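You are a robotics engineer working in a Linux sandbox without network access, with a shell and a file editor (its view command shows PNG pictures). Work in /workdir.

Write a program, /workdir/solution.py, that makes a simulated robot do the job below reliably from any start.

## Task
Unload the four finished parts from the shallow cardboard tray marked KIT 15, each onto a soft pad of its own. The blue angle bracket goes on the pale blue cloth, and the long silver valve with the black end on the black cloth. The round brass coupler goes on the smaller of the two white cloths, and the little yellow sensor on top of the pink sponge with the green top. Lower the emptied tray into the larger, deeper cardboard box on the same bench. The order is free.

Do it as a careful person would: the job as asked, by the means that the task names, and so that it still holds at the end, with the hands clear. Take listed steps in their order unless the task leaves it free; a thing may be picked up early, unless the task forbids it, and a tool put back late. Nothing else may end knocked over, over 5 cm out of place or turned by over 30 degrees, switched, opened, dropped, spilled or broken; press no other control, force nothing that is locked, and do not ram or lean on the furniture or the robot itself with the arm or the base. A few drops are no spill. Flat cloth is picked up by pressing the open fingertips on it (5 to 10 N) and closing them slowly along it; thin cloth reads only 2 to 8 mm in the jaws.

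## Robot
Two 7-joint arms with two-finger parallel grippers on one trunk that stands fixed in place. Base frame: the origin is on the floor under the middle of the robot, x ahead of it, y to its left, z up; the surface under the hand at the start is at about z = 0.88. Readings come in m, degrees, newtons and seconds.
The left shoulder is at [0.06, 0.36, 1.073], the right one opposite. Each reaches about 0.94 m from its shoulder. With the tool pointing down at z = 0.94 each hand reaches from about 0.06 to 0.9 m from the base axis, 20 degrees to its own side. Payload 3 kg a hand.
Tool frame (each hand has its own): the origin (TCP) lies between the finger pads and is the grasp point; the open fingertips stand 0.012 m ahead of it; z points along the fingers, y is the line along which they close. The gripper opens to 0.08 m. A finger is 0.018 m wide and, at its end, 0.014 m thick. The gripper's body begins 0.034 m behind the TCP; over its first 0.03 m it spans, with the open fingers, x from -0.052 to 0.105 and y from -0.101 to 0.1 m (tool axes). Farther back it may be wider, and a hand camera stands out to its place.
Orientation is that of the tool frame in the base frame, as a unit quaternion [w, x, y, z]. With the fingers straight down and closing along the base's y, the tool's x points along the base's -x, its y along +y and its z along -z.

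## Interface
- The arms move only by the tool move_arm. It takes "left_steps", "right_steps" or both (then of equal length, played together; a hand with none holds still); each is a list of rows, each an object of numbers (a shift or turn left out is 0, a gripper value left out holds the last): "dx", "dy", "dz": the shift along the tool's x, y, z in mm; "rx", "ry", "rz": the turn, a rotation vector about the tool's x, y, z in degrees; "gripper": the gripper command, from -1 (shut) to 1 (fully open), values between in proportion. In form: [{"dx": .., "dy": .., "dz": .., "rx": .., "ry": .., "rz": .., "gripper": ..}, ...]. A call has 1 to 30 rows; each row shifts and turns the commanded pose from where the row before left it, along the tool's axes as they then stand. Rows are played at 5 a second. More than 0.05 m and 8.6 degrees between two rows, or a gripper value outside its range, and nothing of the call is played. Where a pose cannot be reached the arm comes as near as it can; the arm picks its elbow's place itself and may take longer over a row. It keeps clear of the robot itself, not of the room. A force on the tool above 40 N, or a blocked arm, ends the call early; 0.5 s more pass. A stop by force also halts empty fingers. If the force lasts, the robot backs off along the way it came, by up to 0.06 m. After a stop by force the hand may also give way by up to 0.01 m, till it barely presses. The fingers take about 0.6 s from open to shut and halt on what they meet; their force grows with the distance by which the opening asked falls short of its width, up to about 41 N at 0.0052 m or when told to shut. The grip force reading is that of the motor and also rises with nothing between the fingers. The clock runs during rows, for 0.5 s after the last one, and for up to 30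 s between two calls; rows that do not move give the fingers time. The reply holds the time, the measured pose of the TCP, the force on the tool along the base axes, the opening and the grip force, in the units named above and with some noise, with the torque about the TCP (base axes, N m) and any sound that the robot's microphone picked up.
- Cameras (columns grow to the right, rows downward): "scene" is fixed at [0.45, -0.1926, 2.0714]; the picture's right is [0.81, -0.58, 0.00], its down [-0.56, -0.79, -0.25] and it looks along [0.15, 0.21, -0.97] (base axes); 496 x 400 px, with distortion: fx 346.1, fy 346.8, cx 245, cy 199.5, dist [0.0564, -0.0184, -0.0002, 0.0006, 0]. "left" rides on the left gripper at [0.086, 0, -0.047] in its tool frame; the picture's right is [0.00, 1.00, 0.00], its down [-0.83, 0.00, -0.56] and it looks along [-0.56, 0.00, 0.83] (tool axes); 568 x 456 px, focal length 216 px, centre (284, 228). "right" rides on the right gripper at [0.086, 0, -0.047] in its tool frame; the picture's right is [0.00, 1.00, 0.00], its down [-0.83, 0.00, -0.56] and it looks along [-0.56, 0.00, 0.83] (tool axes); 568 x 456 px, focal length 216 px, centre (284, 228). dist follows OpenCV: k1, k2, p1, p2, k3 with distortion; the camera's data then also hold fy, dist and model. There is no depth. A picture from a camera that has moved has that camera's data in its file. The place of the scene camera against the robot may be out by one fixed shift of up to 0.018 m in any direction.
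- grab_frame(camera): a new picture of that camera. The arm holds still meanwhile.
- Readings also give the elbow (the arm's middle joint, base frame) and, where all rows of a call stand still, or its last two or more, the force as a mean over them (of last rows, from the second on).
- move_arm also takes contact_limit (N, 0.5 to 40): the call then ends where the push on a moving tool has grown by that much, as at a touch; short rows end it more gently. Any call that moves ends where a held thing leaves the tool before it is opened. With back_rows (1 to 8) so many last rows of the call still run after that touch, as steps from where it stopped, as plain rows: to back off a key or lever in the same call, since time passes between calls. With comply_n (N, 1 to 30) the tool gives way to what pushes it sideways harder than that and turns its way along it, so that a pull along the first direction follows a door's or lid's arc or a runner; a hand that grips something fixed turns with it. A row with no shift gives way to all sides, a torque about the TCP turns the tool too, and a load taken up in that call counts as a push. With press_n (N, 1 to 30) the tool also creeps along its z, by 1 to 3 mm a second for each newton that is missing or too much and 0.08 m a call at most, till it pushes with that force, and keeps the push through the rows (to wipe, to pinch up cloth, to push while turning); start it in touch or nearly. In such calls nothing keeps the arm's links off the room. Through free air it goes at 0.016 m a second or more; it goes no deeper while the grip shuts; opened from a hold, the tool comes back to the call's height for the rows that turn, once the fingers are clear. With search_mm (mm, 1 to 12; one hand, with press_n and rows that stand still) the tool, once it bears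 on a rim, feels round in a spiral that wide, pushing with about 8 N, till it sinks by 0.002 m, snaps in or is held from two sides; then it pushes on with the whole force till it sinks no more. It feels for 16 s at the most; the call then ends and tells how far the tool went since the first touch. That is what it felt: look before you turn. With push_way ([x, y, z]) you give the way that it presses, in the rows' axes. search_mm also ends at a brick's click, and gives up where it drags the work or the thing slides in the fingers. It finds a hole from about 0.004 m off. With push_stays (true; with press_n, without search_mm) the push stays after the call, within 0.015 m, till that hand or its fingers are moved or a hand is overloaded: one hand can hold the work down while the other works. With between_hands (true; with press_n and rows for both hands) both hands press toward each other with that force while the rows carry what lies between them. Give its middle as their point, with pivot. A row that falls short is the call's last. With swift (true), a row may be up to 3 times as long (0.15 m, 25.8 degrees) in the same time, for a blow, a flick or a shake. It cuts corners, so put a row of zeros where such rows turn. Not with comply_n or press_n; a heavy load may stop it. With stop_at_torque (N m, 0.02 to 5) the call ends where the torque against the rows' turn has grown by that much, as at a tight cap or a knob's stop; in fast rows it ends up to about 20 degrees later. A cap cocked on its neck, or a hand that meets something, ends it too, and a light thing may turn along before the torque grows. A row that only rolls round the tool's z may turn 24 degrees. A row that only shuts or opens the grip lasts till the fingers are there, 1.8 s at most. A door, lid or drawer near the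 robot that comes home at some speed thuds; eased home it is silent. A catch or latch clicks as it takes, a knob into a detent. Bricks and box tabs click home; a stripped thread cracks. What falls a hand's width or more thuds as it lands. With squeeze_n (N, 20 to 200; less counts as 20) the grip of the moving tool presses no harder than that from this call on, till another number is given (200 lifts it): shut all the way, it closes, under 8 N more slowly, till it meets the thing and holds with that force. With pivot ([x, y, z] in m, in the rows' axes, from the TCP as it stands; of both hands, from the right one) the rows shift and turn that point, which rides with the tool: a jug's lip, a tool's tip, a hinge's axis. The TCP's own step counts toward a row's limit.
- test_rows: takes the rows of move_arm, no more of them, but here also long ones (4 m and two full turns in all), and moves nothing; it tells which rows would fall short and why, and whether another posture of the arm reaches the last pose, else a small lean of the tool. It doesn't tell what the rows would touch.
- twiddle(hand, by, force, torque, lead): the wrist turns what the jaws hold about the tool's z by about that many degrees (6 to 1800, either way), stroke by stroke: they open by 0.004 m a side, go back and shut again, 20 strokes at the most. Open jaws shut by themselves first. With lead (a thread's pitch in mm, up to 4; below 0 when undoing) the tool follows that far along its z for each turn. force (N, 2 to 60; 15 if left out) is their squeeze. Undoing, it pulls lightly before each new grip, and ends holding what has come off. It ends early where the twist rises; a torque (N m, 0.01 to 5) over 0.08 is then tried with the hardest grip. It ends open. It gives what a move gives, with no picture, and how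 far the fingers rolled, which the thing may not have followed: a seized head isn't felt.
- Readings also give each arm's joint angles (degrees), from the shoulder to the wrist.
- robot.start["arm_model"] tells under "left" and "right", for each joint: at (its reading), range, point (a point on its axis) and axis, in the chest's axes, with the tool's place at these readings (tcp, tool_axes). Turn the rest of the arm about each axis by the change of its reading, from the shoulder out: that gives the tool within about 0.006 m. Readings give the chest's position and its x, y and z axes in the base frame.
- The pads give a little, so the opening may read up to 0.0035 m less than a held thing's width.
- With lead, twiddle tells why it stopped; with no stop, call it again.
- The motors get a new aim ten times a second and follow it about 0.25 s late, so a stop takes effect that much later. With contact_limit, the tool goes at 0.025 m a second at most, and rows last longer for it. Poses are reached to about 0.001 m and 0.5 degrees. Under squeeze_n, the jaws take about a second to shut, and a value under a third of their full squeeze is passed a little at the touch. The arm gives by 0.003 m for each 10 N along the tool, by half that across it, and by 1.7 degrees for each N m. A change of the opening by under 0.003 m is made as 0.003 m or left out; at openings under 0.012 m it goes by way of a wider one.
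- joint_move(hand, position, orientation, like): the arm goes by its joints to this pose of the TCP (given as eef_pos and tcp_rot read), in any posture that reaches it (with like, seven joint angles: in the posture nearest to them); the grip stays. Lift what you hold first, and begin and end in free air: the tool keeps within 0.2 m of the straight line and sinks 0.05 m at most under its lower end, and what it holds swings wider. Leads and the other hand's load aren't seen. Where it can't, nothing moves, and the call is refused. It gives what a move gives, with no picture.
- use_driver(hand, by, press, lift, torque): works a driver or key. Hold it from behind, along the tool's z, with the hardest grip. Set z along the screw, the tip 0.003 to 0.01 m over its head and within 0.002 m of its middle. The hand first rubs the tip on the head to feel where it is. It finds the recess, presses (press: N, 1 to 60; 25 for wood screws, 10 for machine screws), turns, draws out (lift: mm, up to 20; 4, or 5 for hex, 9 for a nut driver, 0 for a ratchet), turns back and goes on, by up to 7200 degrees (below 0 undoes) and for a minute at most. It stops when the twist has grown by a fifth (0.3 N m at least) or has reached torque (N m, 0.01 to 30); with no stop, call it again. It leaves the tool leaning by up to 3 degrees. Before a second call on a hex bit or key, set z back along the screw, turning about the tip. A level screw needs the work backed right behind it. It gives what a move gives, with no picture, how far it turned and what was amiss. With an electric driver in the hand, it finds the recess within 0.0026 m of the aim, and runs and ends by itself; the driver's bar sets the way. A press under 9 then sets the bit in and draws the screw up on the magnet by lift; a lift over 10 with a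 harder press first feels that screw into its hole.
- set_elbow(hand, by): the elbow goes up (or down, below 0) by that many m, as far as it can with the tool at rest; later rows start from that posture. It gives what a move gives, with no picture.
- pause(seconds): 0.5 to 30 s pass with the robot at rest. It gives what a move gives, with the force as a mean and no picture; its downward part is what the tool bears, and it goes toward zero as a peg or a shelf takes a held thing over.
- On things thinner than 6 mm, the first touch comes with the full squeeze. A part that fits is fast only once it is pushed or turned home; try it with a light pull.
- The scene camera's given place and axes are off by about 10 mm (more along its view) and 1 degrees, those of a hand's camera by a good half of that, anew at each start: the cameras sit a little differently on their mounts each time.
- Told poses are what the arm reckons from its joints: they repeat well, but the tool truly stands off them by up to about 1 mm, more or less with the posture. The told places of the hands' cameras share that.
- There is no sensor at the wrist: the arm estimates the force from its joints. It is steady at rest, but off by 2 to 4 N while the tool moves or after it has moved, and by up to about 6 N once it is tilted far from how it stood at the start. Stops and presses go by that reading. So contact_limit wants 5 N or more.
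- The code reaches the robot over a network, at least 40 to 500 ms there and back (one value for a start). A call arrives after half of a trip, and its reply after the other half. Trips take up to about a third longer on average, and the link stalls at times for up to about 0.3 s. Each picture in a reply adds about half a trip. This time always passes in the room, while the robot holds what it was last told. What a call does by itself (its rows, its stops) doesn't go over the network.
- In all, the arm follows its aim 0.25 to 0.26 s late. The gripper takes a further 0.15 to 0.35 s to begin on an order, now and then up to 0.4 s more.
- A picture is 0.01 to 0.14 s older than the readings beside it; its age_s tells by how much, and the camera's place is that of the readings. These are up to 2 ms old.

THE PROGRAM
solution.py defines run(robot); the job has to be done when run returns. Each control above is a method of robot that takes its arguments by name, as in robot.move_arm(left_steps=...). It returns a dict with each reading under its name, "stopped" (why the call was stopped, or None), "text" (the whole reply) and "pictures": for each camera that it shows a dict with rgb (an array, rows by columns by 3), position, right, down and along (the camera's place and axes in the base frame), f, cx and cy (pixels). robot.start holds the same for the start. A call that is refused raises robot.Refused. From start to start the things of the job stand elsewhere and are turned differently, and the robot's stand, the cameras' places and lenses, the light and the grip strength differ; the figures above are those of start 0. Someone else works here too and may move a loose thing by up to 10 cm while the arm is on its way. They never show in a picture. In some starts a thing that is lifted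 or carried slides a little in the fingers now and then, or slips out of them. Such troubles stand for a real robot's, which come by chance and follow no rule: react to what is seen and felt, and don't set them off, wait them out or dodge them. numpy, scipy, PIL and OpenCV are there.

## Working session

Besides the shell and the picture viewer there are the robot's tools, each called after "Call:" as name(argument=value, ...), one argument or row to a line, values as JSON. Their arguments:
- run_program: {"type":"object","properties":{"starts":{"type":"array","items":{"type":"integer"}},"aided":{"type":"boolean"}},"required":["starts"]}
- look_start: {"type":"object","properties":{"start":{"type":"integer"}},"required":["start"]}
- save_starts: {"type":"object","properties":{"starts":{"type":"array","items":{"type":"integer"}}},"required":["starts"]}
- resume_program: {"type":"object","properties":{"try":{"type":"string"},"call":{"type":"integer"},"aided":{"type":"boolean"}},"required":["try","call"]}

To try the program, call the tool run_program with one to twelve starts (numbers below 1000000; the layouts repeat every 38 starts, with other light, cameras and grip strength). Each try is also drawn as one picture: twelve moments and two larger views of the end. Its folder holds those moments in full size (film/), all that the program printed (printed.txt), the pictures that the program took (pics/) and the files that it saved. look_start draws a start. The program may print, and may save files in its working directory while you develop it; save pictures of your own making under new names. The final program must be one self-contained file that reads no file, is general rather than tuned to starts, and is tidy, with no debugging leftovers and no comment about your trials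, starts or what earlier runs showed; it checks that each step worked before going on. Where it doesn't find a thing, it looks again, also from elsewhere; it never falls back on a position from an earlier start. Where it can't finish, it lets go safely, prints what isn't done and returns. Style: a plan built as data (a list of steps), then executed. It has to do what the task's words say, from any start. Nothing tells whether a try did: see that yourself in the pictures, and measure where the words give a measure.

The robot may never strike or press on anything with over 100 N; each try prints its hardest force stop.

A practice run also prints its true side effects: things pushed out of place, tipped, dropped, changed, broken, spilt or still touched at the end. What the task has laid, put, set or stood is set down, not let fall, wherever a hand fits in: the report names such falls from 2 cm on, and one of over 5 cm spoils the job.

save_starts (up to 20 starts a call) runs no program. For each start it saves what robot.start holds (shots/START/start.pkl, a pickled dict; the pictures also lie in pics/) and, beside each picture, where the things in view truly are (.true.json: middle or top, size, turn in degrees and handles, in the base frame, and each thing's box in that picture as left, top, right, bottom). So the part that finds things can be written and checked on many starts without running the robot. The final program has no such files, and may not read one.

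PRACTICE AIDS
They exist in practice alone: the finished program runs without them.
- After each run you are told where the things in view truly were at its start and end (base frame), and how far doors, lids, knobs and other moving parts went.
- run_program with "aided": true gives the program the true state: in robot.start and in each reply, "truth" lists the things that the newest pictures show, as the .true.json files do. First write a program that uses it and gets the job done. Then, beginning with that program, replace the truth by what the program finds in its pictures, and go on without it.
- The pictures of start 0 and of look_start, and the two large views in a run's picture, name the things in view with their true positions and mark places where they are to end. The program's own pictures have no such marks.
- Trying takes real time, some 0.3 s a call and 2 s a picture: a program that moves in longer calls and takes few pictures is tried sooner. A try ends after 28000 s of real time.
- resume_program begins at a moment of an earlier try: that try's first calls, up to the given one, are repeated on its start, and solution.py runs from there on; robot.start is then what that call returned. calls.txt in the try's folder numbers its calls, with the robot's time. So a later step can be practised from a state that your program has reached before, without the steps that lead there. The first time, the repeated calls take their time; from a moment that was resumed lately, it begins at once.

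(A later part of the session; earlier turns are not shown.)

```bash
                self.transfer(*step)
            except Trouble as trouble:
                print(trouble)

    def inspect(self, step):
        """Look at a finished step once more from above."""
        if self.bench.holds(step):
            view = self.look_at(self.bench.middle(step.goal) + 0.04 * Z, 0.1 + SHAPES[step.goal].radius * 0.8)
            if view:
                self.bench.update(view, step)

    def withdraw(self):
        self.let_go()
        for arm in self.arms:
            self.park(arm)


def run(robot):
    job = Job(robot)
    try:
        job.survey()
        for _ in range(ROUNDS):
            for step in PLAN:
                job.carry_out(step)
            for step in reversed(PLAN):
                job.inspect(step)
            if all(map(job.bench.holds, PLAN)):
                break
    except Trouble as trouble:
        print(trouble)
    if 'mixer' in job.bench.things:
        try:
            job.withdraw()
        except Trouble as trouble:
            print(trouble)
    for step in PLAN:
        print(f'{"done" if job.bench.holds(step) else "NOT done"}: {step.thing} to the {step.goal}')
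EOF
cat > dev/build.sh <<'EOF'
#!/bin/sh
# dev/build.sh [final]
cd /workdir; if [ "$1" = final ]; then cat dev/p[0-9].py > solution.py; else cat dev/p[0-9].py dev/zlog.py > solution.py; fi
EOF
chmod +x dev/build.sh
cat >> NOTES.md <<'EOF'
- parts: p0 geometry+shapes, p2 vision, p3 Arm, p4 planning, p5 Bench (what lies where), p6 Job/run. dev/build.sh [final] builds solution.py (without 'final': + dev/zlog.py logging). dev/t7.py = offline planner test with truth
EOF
cat > dev/t7.py <<'EOF'
import sys; sys.path.insert(0,'/workdir/dev')
from t3 import *
class R:
    class Refused(Exception): pass
def layout(s):
    T=U.true_things(U.truth(s))
    if s==7: T['sponge']=frame(turn(Z,.7),(0.339,0.242,.88))
    if 'mixer' not in T:
        p=T['small white cloth'][:3,3]; T['mixer']=frame(turn(Z,np.pi),(p[0]-.283,p[1]+.182,.88))
    for n,y,a in(('blue cloth',.44,-.03),('black cloth',.71,-.09),('large white cloth',.98,.04),('small white cloth',.182,.05)):
        T.setdefault(n,T['mixer']@frame(turn(Z,a),(-.283 if 'small' in n else -.24,y,0)))
    for n,(x,y) in dict(bracket=(-.059,.037),coupler=(.051,.034),sensor=(-.054,-.038),valve=(.056,-.041)).items():
        T.setdefault(n,T['tray']@frame(position=(x,y,.004)))
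    return T
def desc(st):
    p=st.pose; return '%s c%.1f lean%3.0f yaw%4.0f q3=%3.0f'%(st.arm.side[0],st.cost,np.degrees(np.arccos(min(1,-p[2,2]))),np.degrees(np.arctan2(-p[0,1],p[1,1])),np.degrees(st.above[2]))
def simulate(s,T=None):
    r=R(); r.start=U.load(s); job=Job(r); job.bench.things=T or layout(s); vias=[]
    def swing(arm):
        def f(q): arm.joints=q; arm.pose=arm.tool_at(q); vias.append(q)
        return f
    for a in job.arms: a.swing=swing(a)
    print('start',s,'tray',job.bench.things['tray'][:2,3],'mixer',job.bench.things['mixer'][:2,3])
    for step in PLAN:
      for k in range(3):
        t=time.process_time()
        try:
            cost,grip,hold=job.best_transfer(*step)
            if cost>AWKWARD and k==0:
                cargo=job.bench.cargo(); c,g,h,end=min((best_pull(a,job.bench.things,cargo) for a in job.arms),key=lambda p:p[0])
                if g:
                    sh=end[:3,3]-g.pose[:3,3]; print('   pull for',step.thing,'cost %.1f'%cost,desc(g),sh[:2])
                    for n in('tray',*cargo): job.bench.things[n]=frame(position=sh)@job.bench.things[n]
                    continue
            if not grip: print('   ',step.thing,'NO PLAN'); break
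            arm=grip.arm; vias.clear(); job.approach(grip); n1=len(vias); arm.opening=hold.width; arm.hold=hold; vias.clear()
            st=set_down(arm,job.room(arm),hold,job.landings(hold,step.goal))
            if not st: print('   ',step.thing,'NO SETDOWN with other arm'); arm.hold=None; break
            job.travel(arm,st.above); p=st.pose@hold.inside; job.bench.things[step.thing]=job.bench.settled(step.thing,p); arm.hold=None; arm.opening=hold.opening
            print('   %-8s %.1f | %s | %s | off %2.0f tilt %.0f vias %d %d zmax %.2f cpu %.1f'%(step.thing,cost,desc(grip),desc(st),1000*np.linalg.norm((job.bench.middle(step.thing)-job.bench.middle(step.goal))[:2]),np.degrees(np.arccos(min(1,p[2,2]))),n1,len(vias),max(arm.tool_at(q)[2,3] for q in vias),time.process_time()-t),'' if job.bench.holds(step) else 'NOT HOLDING')
        except Trouble as e:
            print('   ',step.thing,'TROUBLE',e)
            for a in job.arms: a.hold=None
        break
    print('    park',[job.parking[a].pose[:2,3] for a in job.arms if a in job.parking])
if __name__=='__main__':
    for s in map(int,sys.argv[1:]): simulate(s)
EOF
export OMP_NUM_THREADS=1 OPENBLAS_NUM_THREADS=1; timeout 500 python dev/t7.py 0 1 3 22
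```

```text
start 0 tray [0.7   0.022] mixer [ 0.64 -0.5 ]
   bracket  1.7 | r c1.7 lean  0 yaw  -0 q3=  0 | r c0.1 lean  0 yaw  13 q3=  0 | off  0 tilt 0 vias 2 1 zmax 0.98 cpu 2.6 
   valve    1.5 | l c1.3 lean  0 yaw -90 q3=  0 | l c0.2 lean  0 yaw -95 q3=  0 | off  0 tilt 0 vias 3 1 zmax 0.98 cpu 1.2 
    coupler NO SETDOWN with other arm
   sensor   5.0 | r c2.6 lean 20 yaw  90 q3=  0 | r c2.3 lean 20 yaw  23 q3=  0 | off  0 tilt 0 vias 3 1 zmax 1.00 cpu 1.5 
   tray     0.7 | l c0.2 lean  0 yaw -90 q3=  0 | l c0.5 lean  5 yaw -61 q3=  0 | off 12 tilt 5 vias 2 1 zmax 1.06 cpu 2.6 
    park [array([0.36, 0.5 ]), array([ 0.36, -0.5 ])]
start 1 tray [0.528 0.15 ] mixer [0.66 0.6 ]
   bracket  2.5 | l c2.2 lean 18 yaw   0 q3=  0 | l c0.2 lean 18 yaw 163 q3=  0 | off  0 tilt 0 vias 2 2 zmax 0.99 cpu 3.0 
   valve    3.0 | r c2.6 lean 25 yaw  90 q3=  0 | r c0.4 lean 25 yaw-170 q3=  0 | off  0 tilt 0 vias 2 2 zmax 0.99 cpu 1.8 
   coupler  2.6 | l c1.4 lean 32 yaw  30 q3=  0 | l c1.1 lean 32 yaw-147 q3=-30 | off 15 tilt 0 vias 3 1 zmax 0.98 cpu 3.8 
   sensor   2.5 | l c2.0 lean 10 yaw -90 q3=  0 | l c0.3 lean 10 yaw  53 q3=  0 | off  0 tilt 0 vias 2 1 zmax 1.00 cpu 1.6 
   tray     0.7 | l c0.1 lean  0 yaw   0 q3=  0 | l c0.5 lean  4 yaw  -5 q3=  0 | off 12 tilt 4 vias 1 1 zmax 1.06 cpu 3.0 
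    park [array([0.44, 0.5 ]), array([ 0.52, -0.5 ])]
start 3 tray [0.5   0.207] mixer [0.56 0.7 ]
   bracket  1.8 | l c1.7 lean  0 yaw   0 q3=  0 | l c0.1 lean  0 yaw  -2 q3=  0 | off  0 tilt 0 vias 2 1 zmax 0.98 cpu 2.1 
   valve    1.7 | l c1.5 lean 10 yaw -90 q3=  0 | l c0.4 lean 10 yaw -35 q3=  0 | off  0 tilt 0 vias 1 1 zmax 0.97 cpu 1.6 
   coupler  0.9 | l c0.8 lean 18 yaw -30 q3=  0 | l c0.2 lean 18 yaw-102 q3=  0 | off  0 tilt 0 vias 1 1 zmax 0.98 cpu 1.7 
   sensor   2.6 | l c1.8 lean  0 yaw -90 q3=  0 | l c0.7 lean  0 yaw -78 q3=  0 | off  0 tilt 0 vias 1 2 zmax 1.07 cpu 2.2 
   tray     0.8 | l c0.2 lean  0 yaw-180 q3=  0 | l c0.6 lean  4 yaw-164 q3=  0 | off 12 tilt 4 vias 3 1 zmax 1.06 cpu 5.2 
    park [array([ 0.44, -0.5 ])]
start 22 tray [ 0.862 -0.1  ] mixer [ 0.69 -0.55]
   bracket  1.5 | r c1.4 lean  0 yaw  90 q3=  0 | r c0.1 lean  0 yaw 103 q3=  0 | off  0 tilt 0 vias 2 1 zmax 0.98 cpu 1.2 
   pull for valve cost inf r c0.2 lean  0 yaw  90 q3=  0 [-0.171  0.056]
   valve    1.4 | r c1.3 lean  0 yaw  90 q3=  0 | r c0.1 lean  0 yaw 115 q3=  0 | off  0 tilt 0 vias 1 1 zmax 0.98 cpu 1.1 
   coupler  0.7 | r c0.6 lean 10 yaw 105 q3=  0 | r c0.2 lean 10 yaw  33 q3=  0 | off  0 tilt 0 vias 1 2 zmax 0.99 cpu 2.3 
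   sensor   3.7 | r c2.0 lean 10 yaw  90 q3=  0 | r c1.6 lean 10 yaw-100 q3=-30 | off  0 tilt 0 vias 2 1 zmax 1.00 cpu 1.5 
   tray     0.8 | l c0.2 lean  0 yaw -90 q3=  0 | l c0.5 lean  5 yaw-127 q3=  0 | off 12 tilt 5 vias 4 1 zmax 1.06 cpu 2.8 
    park [array([0.36, 0.5 ]), array([ 0.36, -0.5 ])]
```

```bash
cd /workdir; ls dev; wc -l dev/p*.py; cat dev/build.sh dev/zlog.py
```

```text
ba.py
base.py
build.sh
col.py
kin.py
lib.py
ov.py
ov2.py
ov3.py
ov4.py
ov5.py
p0.py
p2.py
p3.py
p4.py
p5.py
p6.py
t1.py
t2.py
t3.py
t4.py
t5.py
t6.py
t7.py
util.py
zlog.py
  163 dev/p0.py
  315 dev/p2.py
  146 dev/p3.py
  283 dev/p4.py
  100 dev/p5.py
  340 dev/p6.py
 1347 total
#!/bin/sh
# dev/build.sh [final]
cd /workdir; if [ "$1" = final ]; then cat dev/p[0-9].py > solution.py; else cat dev/p[0-9].py dev/zlog.py > solution.py; fi


# ---- dev logging (not part of the final program)
import pickle as _pickle, time as _time, traceback as _tb
_run = run
class _Logged:
    def __init__(s, robot):
        s._r = robot; s.start = robot.start; s.Refused = robot.Refused; s.log = [('start', {}, dict(robot.start))]
    def __getattr__(s, name):
        f = getattr(s._r, name)
        def call(**k):
            r = f(**k); s.log.append((name, k, dict(r)))
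            if name != 'grab_frame':
                h = k.get('hand') or ('left' if 'left_steps' in k else 'right')
                print('  #%d %s %s t=%.1f' % (len(s.log) - 1, name, h, r['time_s']), r[h + '_eef_pos'], 'open', r[h + '_opening'], 'F', r[h + '_wrist_force'], {a: b for a, b in k.items() if np.isscalar(b) and a != 'hand'} or '', (r['stopped'] or '')[:90])
            else: print('  #%d pic %s' % (len(s.log) - 1, k['camera']))
            return r
        return call
def run(robot):
    L = _Logged(robot); t = _time.process_time()
    try: _run(L)
    except Exception: _tb.print_exc(file=__import__('sys').stdout)
    finally:
        print('cpu', round(_time.process_time() - t, 1)); _pickle.dump(L.log, open('log.pkl', 'wb'))
```

```bash
cd /workdir; cat dev/p0.py dev/p2.py
```

```text
"""Unload the kit tray onto the soft pads, then lower the tray into the shipping box.

The hand cameras are calibrated on the fingertips, and every thing is located by fitting its shape to
the pictures. Grips, set-downs and routes are chosen with a model of the arms and of what was seen.
Lengths are in metres, angles in radians unless named otherwise, poses are 4 x 4 matrices.
"""
from collections import namedtuple
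from itertools import product

import cv2
import numpy as np
from scipy.optimize import least_squares
from scipy.spatial.transform import Rotation

# ---------------------------------------------------------------------------------------- geometry

X, Y, Z = np.eye(3)


def turn(axis, angle):
    """Rotation matrices about one axis, for an angle or an array of angles."""
    x, y, z = axis
    cross = np.array([[0, -z, y], [z, 0, -x], [-y, x, 0]], float)
    angle = np.asarray(angle, float)[..., None, None]
    return np.eye(3) + np.sin(angle) * cross + (1 - np.cos(angle)) * (cross @ cross)


def frame(rotation=np.eye(3), position=(0, 0, 0)):
    rotation, position = np.asarray(rotation, float), np.asarray(position, float)
    pose = np.zeros(np.broadcast_shapes(rotation.shape[:-2], position.shape[:-1]) + (4, 4))
    pose[..., :3, :3], pose[..., :3, 3], pose[..., 3, 3] = rotation, position, 1
    return pose


def twist(values):
    """The pose given by a shift and a rotation vector."""
    return frame(Rotation.from_rotvec(values[3:]).as_matrix(), values[:3])


def apply(pose, points):
    return points @ np.swapaxes(pose[..., :3, :3], -1, -2) + pose[..., None, :3, 3]


def raised(pose, height):
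    return frame(position=(0, 0, height)) @ pose


def unit(vectors):
    return vectors / np.maximum(np.linalg.norm(vectors, axis=-1, keepdims=True), 1e-9)


def heading(pose):
    return np.arctan2(pose[1, 0], pose[0, 0])


def shortfall(value, wanted):
    """A cost that grows from 0 to 1 as the value falls from what is wanted to nothing."""
    return (np.maximum(wanted - value, 0) / wanted) ** 2


def gap(pose, other):
    """How far two poses lie apart, as a distance and an angle."""
    between = np.linalg.inv(pose) @ other
    return np.linalg.norm(between[:3, 3]), Rotation.from_matrix(between[:3, :3]).magnitude()


# ------------------------------------------------------------------------------------------ shapes

class Solid:
    """A box, or a round prism standing in that box, of one material. Extents are given in mm."""

    def __init__(self, material, x, y, z, sides=4):
        self.material = material
        low, high = np.array([x, y, z], float).T / 1000
        self.centre, self.half = (low + high) / 2, (high - low) / 2
        angles = (np.arange(sides) + 0.5) * 2 * np.pi / sides
        ring = np.c_[np.cos(angles), np.sin(angles), 0 * angles] * (np.sqrt(2) if sides == 4 else 1)
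        self.corners = self.centre + np.r_[ring - Z, ring + Z] * self.half

    def edges(self):
        """Points along the edges: place, direction, and the normals of the two faces that meet there."""
        foot, top = np.split(self.corners, 2)
        walls = unit(np.cross(np.roll(foot, -1, 0) - foot, Z))
        lines = []
        for i in range(len(foot)):
            after = (i + 1) % len(foot)
            lines += [(foot[i], foot[after], walls[i], -Z), (top[i], top[after], walls[i], Z),
                      (foot[i], top[i], walls[i], walls[i - 1])]
        spacing = max(0.004, self.half.max() / 8)
        rows = []
        for start, end, one, other in lines:
            count = int(np.linalg.norm(end - start) / spacing + 0.5)
            rows += [(start + (end - start) * (k + 1) / (count + 1), unit(end - start), one, other)
                     for k in range(count)]
        return np.array(rows)


class Shape:
    """What a thing looks like (solids), what it blocks (blocks) and the ways it can lie (rests)."""

    def __init__(self, solids, blocks=None, rests=(np.eye(3),), period=360):
        self.solids, self.blocks, self.rests, self.period = solids, blocks or solids, rests, period
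        self.edges = [solid.edges() for solid in solids]
        self.corners = np.concatenate([solid.corners for solid in solids])
        self.low, self.high = self.corners.min(0), self.corners.max(0)
        self.middle = (self.low + self.high) / 2
        self.radius = np.linalg.norm(self.high - self.low) / 2

    def lying(self, rotation, x, y, floor):
        """The pose, with this rotation, that has the middle over (x, y) and rests on the floor."""
        middle, lowest = rotation @ self.middle, (self.corners @ rotation[2]).min()
        return frame(rotation, (x - middle[0], y - middle[1], floor - lowest))


def slab(material, length, width, height, period=180):
    return Shape([Solid(material, (-length / 2, length / 2), (-width / 2, width / 2), (0, height))], period=period)


def carton(length, width, height, wall=4):
    x, y = length / 2, width / 2
    sheets = [((-x, x), (-y, y), (0, wall)),
              ((-x, x), (-y, wall - y), (0, height)), ((-x, x), (y - wall, y), (0, height)),
              ((-x, wall - x), (-y, y), (0, height)), ((x - wall, x), (-y, y), (0, height))]
    return Shape([Solid('card', (-x, x), (-y, y), (0, height))], [Solid('card', *s) for s in sheets], period=180)


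UPRIGHT, ON_SIDE, ON_OTHER_SIDE, ON_BACK = (turn(X, a * np.pi / 2) for a in (0, 1, -1, 2))
ON_END, ON_OTHER_END = turn(Y, -np.pi / 2), turn(Y, np.pi / 2)

SHAPES = {
    'bracket': Shape([Solid('blue', (-30, 30), (-25, 25), (0, 5)), Solid('blue', (-30, 30), (20, 25), (0, 45))],
                     rests=(UPRIGHT, ON_OTHER_SIDE, ON_END, ON_OTHER_END, turn(X, np.radians(138)))),
    'valve': Shape([Solid('silver', (-52, 18), (-13, 13), (0, 28)), Solid('black', (18, 52), (-15, 15), (0, 38))],
                   [Solid('silver', (-52, 18), (-13, 13), (0, 32)), Solid('black', (18, 52), (-15, 15), (0, 48))],
                   rests=(UPRIGHT, ON_SIDE, ON_OTHER_SIDE)),
    'coupler': Shape([Solid('brass', (-13, 13), (-13, 13), (0, 19), 10),
                      Solid('silver', (-12.5, 12.5), (-12.5, 12.5), (19, 42), 10)],
                     rests=(UPRIGHT, ON_SIDE, ON_BACK)),
    'sensor': Shape([Solid('yellow', (-27, 13), (-13, 13), (0, 22)), Solid('silver', (13, 27), (-5, 5), (6, 16))],
                    rests=(UPRIGHT, ON_SIDE, ON_END)),
    'tray': carton(240, 180, 45),
    'box': carton(300, 240, 90),
    'blue cloth': slab('pale', 220, 220, 1, 90),
    'black cloth': slab('black', 220, 220, 1, 90),
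    'large white cloth': slab('white', 220, 220, 1, 90),
    'small white cloth': slab('white', 157, 157, 2, 90),
    'sponge': Shape([Solid('green', (-45, 45), (-30, 30), (24, 32)), Solid('pink', (-45, 45), (-30, 30), (0, 24))],
                    period=180),
    # The ink mixer is bolted to the bench, so it also tells where the rail, the shelf and the press behind it are.
    'mixer': Shape([Solid('olive', (-130, 130), (-130, 130), (0, 100)),
                    Solid('olive', (118, 130), (-126, 126), (100, 255)),
                    Solid('olive', (130, 155), (-130, 130), (0, 4))],
                   [Solid('body', (-130, 130), (-131, 131), (0, 257)),
                    Solid('handle', (-170, -130), (-110, 110), (30, 220)),
                    Solid('flange', (130, 155), (-130, 130), (0, 8)),
                    Solid('rail', (320, 360), (-900, 1150), (0, 70)),
                    Solid('post', (322, 355), (1115, 1150), (70, 700)),
                    Solid('post', (322, 355), (-70, -35), (70, 700)),
                    Solid('shelf', (80, 360), (-900, 1150), (700, 1000)),
                    Solid('press', (620, 900), (-900, 0), (0, 520))]),
}
BENCH, SHEET = 0.88, 0.004
BETWEEN_ARMS = np.array([0.52, 0, BENCH])


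# ------------------------------------------------------------------------------------------ vision

ANY = 9
# Each material as soft ranges (zero, full, full, zero) of its brightness against the bench's, of the
# strength and hue (degrees) of its log colour ratios, and of its cream tint.
MATERIALS = {
    'card': dict(strength=(0.1, 0.38, 0.8, 1.1), hue=(36, 48, 65, 72)),
    'blue': dict(strength=(0.15, 0.55, ANY, 10), hue=(195, 210, 255, 270)),
    'yellow': dict(strength=(0.45, 0.9, ANY, 10), hue=(58, 66, 86, 96)),
    'brass': dict(strength=(0.3, 0.8, ANY, 10), hue=(42, 52, 76, 86)),
    'olive': dict(strength=(0.12, 0.6, ANY, 10), hue=(64, 71, 95, 110)),
    'green': dict(strength=(0.1, 0.45, ANY, 10), hue=(115, 132, 170, 190)),
    'pink': dict(strength=(0.1, 0.3, ANY, 10), hue=(300, 320, 370, 390)),
    'pale': dict(strength=(0.02, 0.11, 0.2, 0.35), hue=(180, 205, 255, 280), light=(0.6, 0.9, ANY, 10)),
    'silver': dict(strength=(-2, -1, 0.08, 0.42), light=(0.35, 0.75, ANY, 10)),
    'black': dict(strength=(-2, -1, 0.3, 0.9), light=(-2, -1, 0.3, 0.75)),
    'white': dict(strength=(-2, -1, 0.08, 0.14), cream=(-0.15, 0.4, ANY, 10)),
    'pad': dict(light=(-2, -1, 0.1, 0.9)),
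}
NOMINAL_MOUNT = frame(np.array([[0, -0.8269, -0.5623], [1, 0, 0], [0, -0.5623, 0.8269]]), (0.086, 0, -0.047))
PAD_FACE = dict(x=0.0088, inner=0.0015, outer=0.0091, rear=-0.0065, tip=0.0093)

Marks = namedtuple('Marks', 'points normals targets offsets found')
Sighting = namedtuple('Sighting', 'pose match seen')


def colour_features(rgb):
    """Log brightness and the log ratios red : green and green : blue."""
    sharp, soft = (np.log(cv2.GaussianBlur(rgb.astype(np.float32), (0, 0), blur) + 4) for blur in (0.6, 1.1))
    return np.dstack([sharp.max(2), soft[..., 0] - soft[..., 1], soft[..., 1] - soft[..., 2]])


def sample(image, pixels):
    flat = pixels.reshape(-1, pixels.shape[-2], 2).astype(np.float32)
    return cv2.remap(image, flat, None, cv2.INTER_LINEAR).reshape(pixels.shape[:-1])


class Camera:
    """What is learnt about one hand camera: how it sits on its mount, and what grey looks like to it."""

    def __init__(self):
        self.offset = np.zeros(6)
        self.grey = np.zeros(3, np.float32)

    def balance(self, views):
        pixels = np.concatenate([view.features[:280:4, ::4].reshape(-1, 3) for view in views])
        pixels = pixels[pixels[:, 0] > np.percentile(pixels[:, 0], 35)]
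        for width in (0.25, 0.15, 0.08):
            self.grey = np.median(pixels[np.hypot(*(pixels - self.grey)[:, 1:].T) < width], 0)


class View:
    """One picture of a hand camera."""

    def __init__(self, picture, camera, opening):
        self.camera, self.opening = camera, opening
        self.told = frame(np.array([picture[k] for k in ('right', 'down', 'along')]).T, picture['position'])
        self.focal, self.centre = picture['f'], np.array([picture['cx'], picture['cy']])
        self.features = colour_features(picture['rgb'])
        self.maps, self.mask = {}, None

    def pose(self, offset=None):
        return self.told @ twist(self.camera.offset if offset is None else offset)

    def tool(self):
        return self.told @ np.linalg.inv(NOMINAL_MOUNT)

    def project(self, points, offset=None):
        """Pixels of base-frame points; those behind the camera land far outside the picture."""
        pose = self.pose(offset)
        local = (points - pose[:3, 3]) @ pose[:3, :3]
        return local[..., :2] / np.maximum(local[..., 2:], 1e-4) * self.focal + self.centre

    def likeness(self, material):
        """How much each pixel looks like the material, from 0 to 1."""
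        if material not in self.maps:
            light, red, yellow = np.moveaxis(self.features - self.camera.grey, 2, 0)
            values = dict(light=np.exp(light), strength=np.hypot(red, yellow), cream=light + 4 * (yellow - red),
                          hue=(np.degrees(np.arctan2(yellow, red)) - 30) % 360 + 30)
            grades = [np.interp(values[k], span, (0, 1, 1, 0)) for k, span in MATERIALS[material].items()]
            self.maps[material] = np.prod(grades, 0).astype(np.float32)
        return self.maps[material]

    def unobstructed(self):
        """1 where the picture shows the room, 0 where it shows the hand itself."""
        if self.mask is None:
            self.mask = np.ones(self.features.shape[:2], np.float32)
            for solid in hand_outline(self.opening):
                pixels = self.project(apply(self.tool(), solid.corners)).clip(-3000, 3000)
                cv2.fillConvexPoly(self.mask, cv2.convexHull(pixels.astype(np.int32)), 0)
            self.mask = cv2.erode(self.mask, np.ones((7, 7)), borderValue=0)
        return self.mask

    def trace(self, material, points, directions, outward, reach):
        """Search across a model's outline, up to reach pixels, for where the material ends."""
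        pixels = self.project(points)
        along = unit(self.project(points + 0.001 * directions) - pixels)
        normals = along[:, ::-1] * (1, -1)
        normals *= np.sign(((self.project(points + 0.001 * outward) - pixels) * normals).sum(1))[:, None]
        steps = np.arange(-reach - 3, reach + 3.1, 0.5)
        lines = pixels[:, None] + steps[:, None] * normals[:, None]
        profile = np.mean([sample(self.likeness(material), lines + k * along[:, None]) for k in (-1.5, 0, 1.5)], 0)
        kernel = np.array([[1, 2, 3, 3, 3, 2, 0, -2, -3, -3, -3, -2, -1]], np.float32) / 14
        drops, steps = cv2.filter2D(profile, -1, kernel)[:, 6:-6], steps[6:-6]
        best = (drops * (1 - 0.3 * np.abs(steps) / reach)).argmax(1)
        rows, inner = np.arange(len(best)), best.clip(1, len(steps) - 2)
        before, peak, after = (drops[rows, inner + k] for k in (-1, 0, 1))
        offsets = steps[inner] + 0.25 * ((after - before) / np.maximum(2 * peak - before - after, 1e-6)).clip(-2, 2)
        found = (peak > 0.17) & (best == inner)
        return Marks(points, normals, pixels + offsets[:, None] * normals, offsets, found)


def hand_outline(opening):
    """The fingers and the body of a hand as its own camera sees them, in the tool frame."""
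    half = opening * 500
    solids = [Solid('hand', (-20, 22), (-100, 100), (-42, -34))]
    for sign in (-1, 1):
        for inner, outer, z in ((-2, 15, (-10, 11)), (6, 21, (-20, -8)), (8, 27, (-34, -18))):
            solids.append(Solid('hand', (-11, 11), sorted((sign * (half + inner), sign * (half + outer))), z))
    return solids


def crossings(eye, points, pose, solid):
    """Where the sight lines enter a slightly shrunk solid, as a share of the way to the points (inf: nowhere)."""
    start = (eye - pose[:3, 3]) @ pose[:3, :3] - solid.centre
    way = (points - eye) @ pose[:3, :3] + 1e-12
    half = np.maximum(solid.half - 0.001, 0.0003)
    near, far = (-np.sign(way) * half - start) / way, (np.sign(way) * half - start) / way
    return np.where((near.max(1) < far.min(1)) & (far.min(1) > 0), near.max(1), np.inf)


def outline_marks(view, shape, pose, others, reach):
    """Trace the part of a thing's outline that this view can show. Also gives the size of the whole outline."""
    eye, marks, total = view.pose()[:3, 3], [], 0
    for solid, edges in zip(shape.solids, shape.edges):
        points = apply(pose, edges[:, 0])
        directions, one, other = (edges[:, k] @ pose[:3, :3].T for k in (1, 2, 3))
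        keep = (((eye - points) * one).sum(1) > 0) != (((eye - points) * other).sum(1) > 0)
        total += keep.sum()
        keep &= sample(view.unobstructed(), view.project(points).clip(-9, 2000)) > 0.99
        if not keep.any():
            continue
        for place, block in [(pose, s) for s in shape.solids if s is not solid] + others:
            entry = crossings(eye, points, place, block)
            keep &= entry == np.inf if block.material == solid.material else entry > 0.99
        if keep.any():
            marks.append(view.trace(solid.material, points[keep], directions[keep], (one + other)[keep], reach))
    return (Marks(*map(np.concatenate, zip(*marks))) if marks else None), total


def misfit(view, marks, move=np.eye(4), offset=None):
    """Pixel distances between the moved outline and the edges that were found."""
    pixels = view.project(apply(move, marks.points[marks.found]), offset)
    return ((pixels - marks.targets[marks.found]) * marks.normals[marks.found]).sum(1)


def shifted(shape, pose, values):
    """The move by a shift and a rotation vector about the middle of a thing."""
    middle = frame(position=apply(pose, shape.middle[None])[0])
    return middle @ twist(values) @ np.linalg.inv(middle)


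ON_PLANE, IN_SPACE = np.eye(6)[[0, 1, 5]], np.eye(6)


def fit(views, shape, pose, others=(), reaches=(9, 5, 3), freedoms=ON_PLANE):
    """Move a thing from a first guess till its outline lies on the edges in the pictures."""
    scale = np.repeat([0.01, 0.01 / shape.radius], 3)
    for reach in reaches:
        traced = [(view, outline_marks(view, shape, pose, list(others), reach)[0]) for view in views]
        traced = [(view, marks) for view, marks in traced if marks is not None]
        if sum(marks.found.sum() for _, marks in traced) < 8:
            break

        def errors(values):
            move = shifted(shape, pose, values @ freedoms * scale)
            return np.concatenate([misfit(view, marks, move) for view, marks in traced] + [values])

        values = least_squares(errors, np.zeros(len(freedoms)), loss='cauchy', f_scale=reach / 3, max_nfev=8).x
        pose = shifted(shape, pose, values @ freedoms * scale) @ pose
    return judge(views, shape, pose, others)


def judge(views, shape, pose, others=()):
    """The share of the outline in view that lies on edges, and how much of the outline the best view shows."""
    hits = shown = seen = 0
    for view in views:
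        marks, total = outline_marks(view, shape, pose, list(others), 4)
        if marks is not None:
            hits += (marks.found * np.exp(-(marks.offsets / 2.5) ** 2)).sum()
            shown += len(marks.found)
            seen = max(seen, len(marks.found) / total)
    return Sighting(pose, hits / (shown + 4), seen)


def guess_mixer(views):
    """The mixer's likeliest pose, square to the robot and to one side: where its walls part olive from the rest."""
    pairs = [((140, y, 4), (173, y, 0)) for y in (-90, -30, 30, 90)]
    for side, k in product((-1, 1), range(4)):
        pairs += [((60 * k - 90, 130 * side, 15), (60 * k - 90, 148 * side, 0)),
                  ((-112, 130 * side, 20 + 20 * k), (-148, 130 * side, 20 + 20 * k)),
                  ((112, 130 * side, 30 + 20 * k), (148, 130 * side, 30 + 20 * k)),
                  ((130, 112 * side, 120 + 35 * k), (130, 148 * side, 120 + 35 * k))]
    x, y = np.mgrid[0.2:1.1:0.012, -1:1:0.012].reshape(2, -1)
    poses = frame(turn(Z, np.pi * (y > 0)), np.c_[x, y, np.full_like(x, BENCH)])
    score = 0
    for view in views:
        inner, outer = (view.project(apply(poses, points / 1000)).clip(-9, 2000) for points in np.swapaxes(pairs, 0, 1))
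        shown = sample(view.unobstructed(), inner) * sample(view.unobstructed(), outer)
        score += (shown * (sample(view.likeness('olive'), inner) - sample(view.likeness('olive'), outer))).sum(1)
    return poses[score.argmax()], score.max()


def guesses(views, shape, rest, area, floor, count, taken=()):
    """Likely poses of a thing in an area (x from, x to, y from, y to) and off the taken places, by its plan view."""
    cell = np.clip(shape.radius / 14, 0.0025, 0.01)
    rim = int(shape.radius * 1.2 / cell) + 4
    xs, ys = (np.arange(low - rim * cell, high + rim * cell, cell) for low, high in np.reshape(area, (2, 2)))
    base = shape.lying(rest, 0, 0, floor)
    layers = []
    for solid in shape.solids:
        corners = apply(base, solid.corners)
        height = 0.85 * corners[:, 2].max() + 0.15 * corners[:, 2].min()
        grid = np.stack(np.broadcast_arrays(xs[None], ys[:, None], height), -1)
        total = weight = 0
        for view in views:
            pixels = view.project(grid).clip(-9, 2000)
            shown = sample(view.unobstructed(), pixels)
            total, weight = total + shown * (sample(view.likeness(solid.material), pixels) - 0.3), weight + shown
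        layers.append((corners, total / np.maximum(weight, 1)))
    yaws = np.radians(np.arange(0, shape.period, 15))
    scores = np.zeros((len(yaws), len(ys), len(xs)), np.float32)
    for score, yaw in zip(scores, yaws):
        for corners, layer in layers:
            inside = np.zeros((2 * rim + 1,) * 2, np.float32)
            plan = (corners @ turn(Z, yaw).T)[:, :2] / cell + rim
            cv2.fillConvexPoly(inside, cv2.convexHull(np.round(plan).astype(np.int32)), 1)
            ring = cv2.dilate(inside, np.ones((7, 7))) - inside
            score += cv2.filter2D(layer, -1, inside / inside.sum() - 0.8 * ring / ring.sum())
    scores, xs, ys = scores[:, rim:-rim, rim:-rim], xs[rim:-rim], ys[rim:-rim]
    spots = np.stack(np.broadcast_arrays(xs[None], ys[:, None], BENCH), -1)
    for pose, other in taken:
        local = np.abs(apply(np.linalg.inv(pose), spots) - other.middle)[..., :2]
        scores[:, (local < (other.high - other.middle)[:2] + 0.6 * (shape.high - shape.middle)[:2].min()).all(-1)] = 0
    poses = []
    for _ in range(count):
        k, row, column = np.unravel_index(scores.argmax(), scores.shape)
        if scores[k, row, column] < 0.12:
            break
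        poses.append(shape.lying(turn(Z, yaws[k]) @ rest, xs[column], ys[row], floor))
        like = np.arange(k - 2, k + 3) % len(yaws)
        scores[like, max(row - 6, 0):row + 7, max(column - 6, 0):column + 7] = 0
    return poses


def pad_edges(opening):
    """The tip and outer edges of the black face of both finger pads: points, directions, outward."""
    face, rows = PAD_FACE, []
    for sign, share in product((-1, 1), np.linspace(0.2, 0.8, 5)):
        y = sign * (opening / 2 + face['inner'] + share * (face['outer'] - face['inner']))
        z = face['rear'] + share * (face['tip'] - face['rear'])
        rows += [((face['x'], y, face['tip']), Y, Z), ((face['x'], sign * (opening / 2 + face['outer']), z), Z, sign * Y)]
    return np.swapaxes(np.array(rows), 0, 1)


def pad_marks(view, reach):
    points, directions, outward = pad_edges(view.opening)
    tool = view.tool()
    return view.trace('pad', apply(tool, points), directions @ tool[:3, :3].T, outward @ tool[:3, :3].T, reach)


def align_on_pads(camera, views):
    """A first estimate of the camera's shift on its mount, from where its pictures show the finger pads."""
    dark = cv2.GaussianBlur(np.mean([view.likeness('pad') for view in views], 0), (0, 0), 1.5)
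    points, _, outward = pad_edges(views[0].opening)
    probes = np.concatenate([points + depth * outward for depth in (0.0015, -0.0015, -0.006)])
    probes, weights = apply(np.linalg.inv(NOMINAL_MOUNT), probes), np.repeat([-1, 1, 0.5], len(points))
    steps = np.arange(-0.024, 0.0241, 0.001)
    shifts = np.stack(np.meshgrid(steps, steps, 0, indexing='ij'), -1).reshape(-1, 3)
    best = []
    for depth in np.arange(-0.04, 0.0401, 0.002):
        local = probes - (shifts + depth * Z)[:, None]
        score = sample(dark, local[..., :2] / local[..., 2:] * views[0].focal + views[0].centre) @ weights
        best.append((score.max(), *shifts[score.argmax(), :2], depth))
    camera.offset = np.r_[max(best)[1:], 0, 0, 0]


def calibrate(cameras, views, things, blocks):
    """Refine the cameras' offsets and the things' poses together, on the pads and on the things' outlines."""
    names = list(things)
    for reach in (5, 3, 3):
        pads = [(view, pad_marks(view, reach)) for view in views]
        traced = [(view, name, outline_marks(view, SHAPES[name], things[name], blocks(name), reach)[0])
                  for view in views for name in names]

        def unpack(values):
            offsets = dict(zip(cameras, values[:6 * len(cameras)].reshape(-1, 6) * 0.008))
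            moves = values[6 * len(cameras):].reshape(-1, 3) * (0.01, 0.01, 0.1) @ ON_PLANE
            return offsets, {name: shifted(SHAPES[name], things[name], move) for name, move in zip(names, moves)}

        def errors(values):
            offsets, moves = unpack(values)
            return np.concatenate([misfit(view, marks, offset=offsets[view.camera]) for view, marks in pads]
                                  + [misfit(view, marks, moves[name], offsets[view.camera])
                                     for view, name, marks in traced if marks is not None] + [values])

        start = np.r_[np.concatenate([camera.offset for camera in cameras]) / 0.008, np.zeros(3 * len(names))]
        offsets, moves = unpack(least_squares(errors, start, loss='cauchy', f_scale=reach / 3, max_nfev=10).x)
        for camera in cameras:
            camera.offset = offsets[camera]
        things.update({name: moves[name] @ things[name] for name in names})
    for view in views:
        view.mask = None
```

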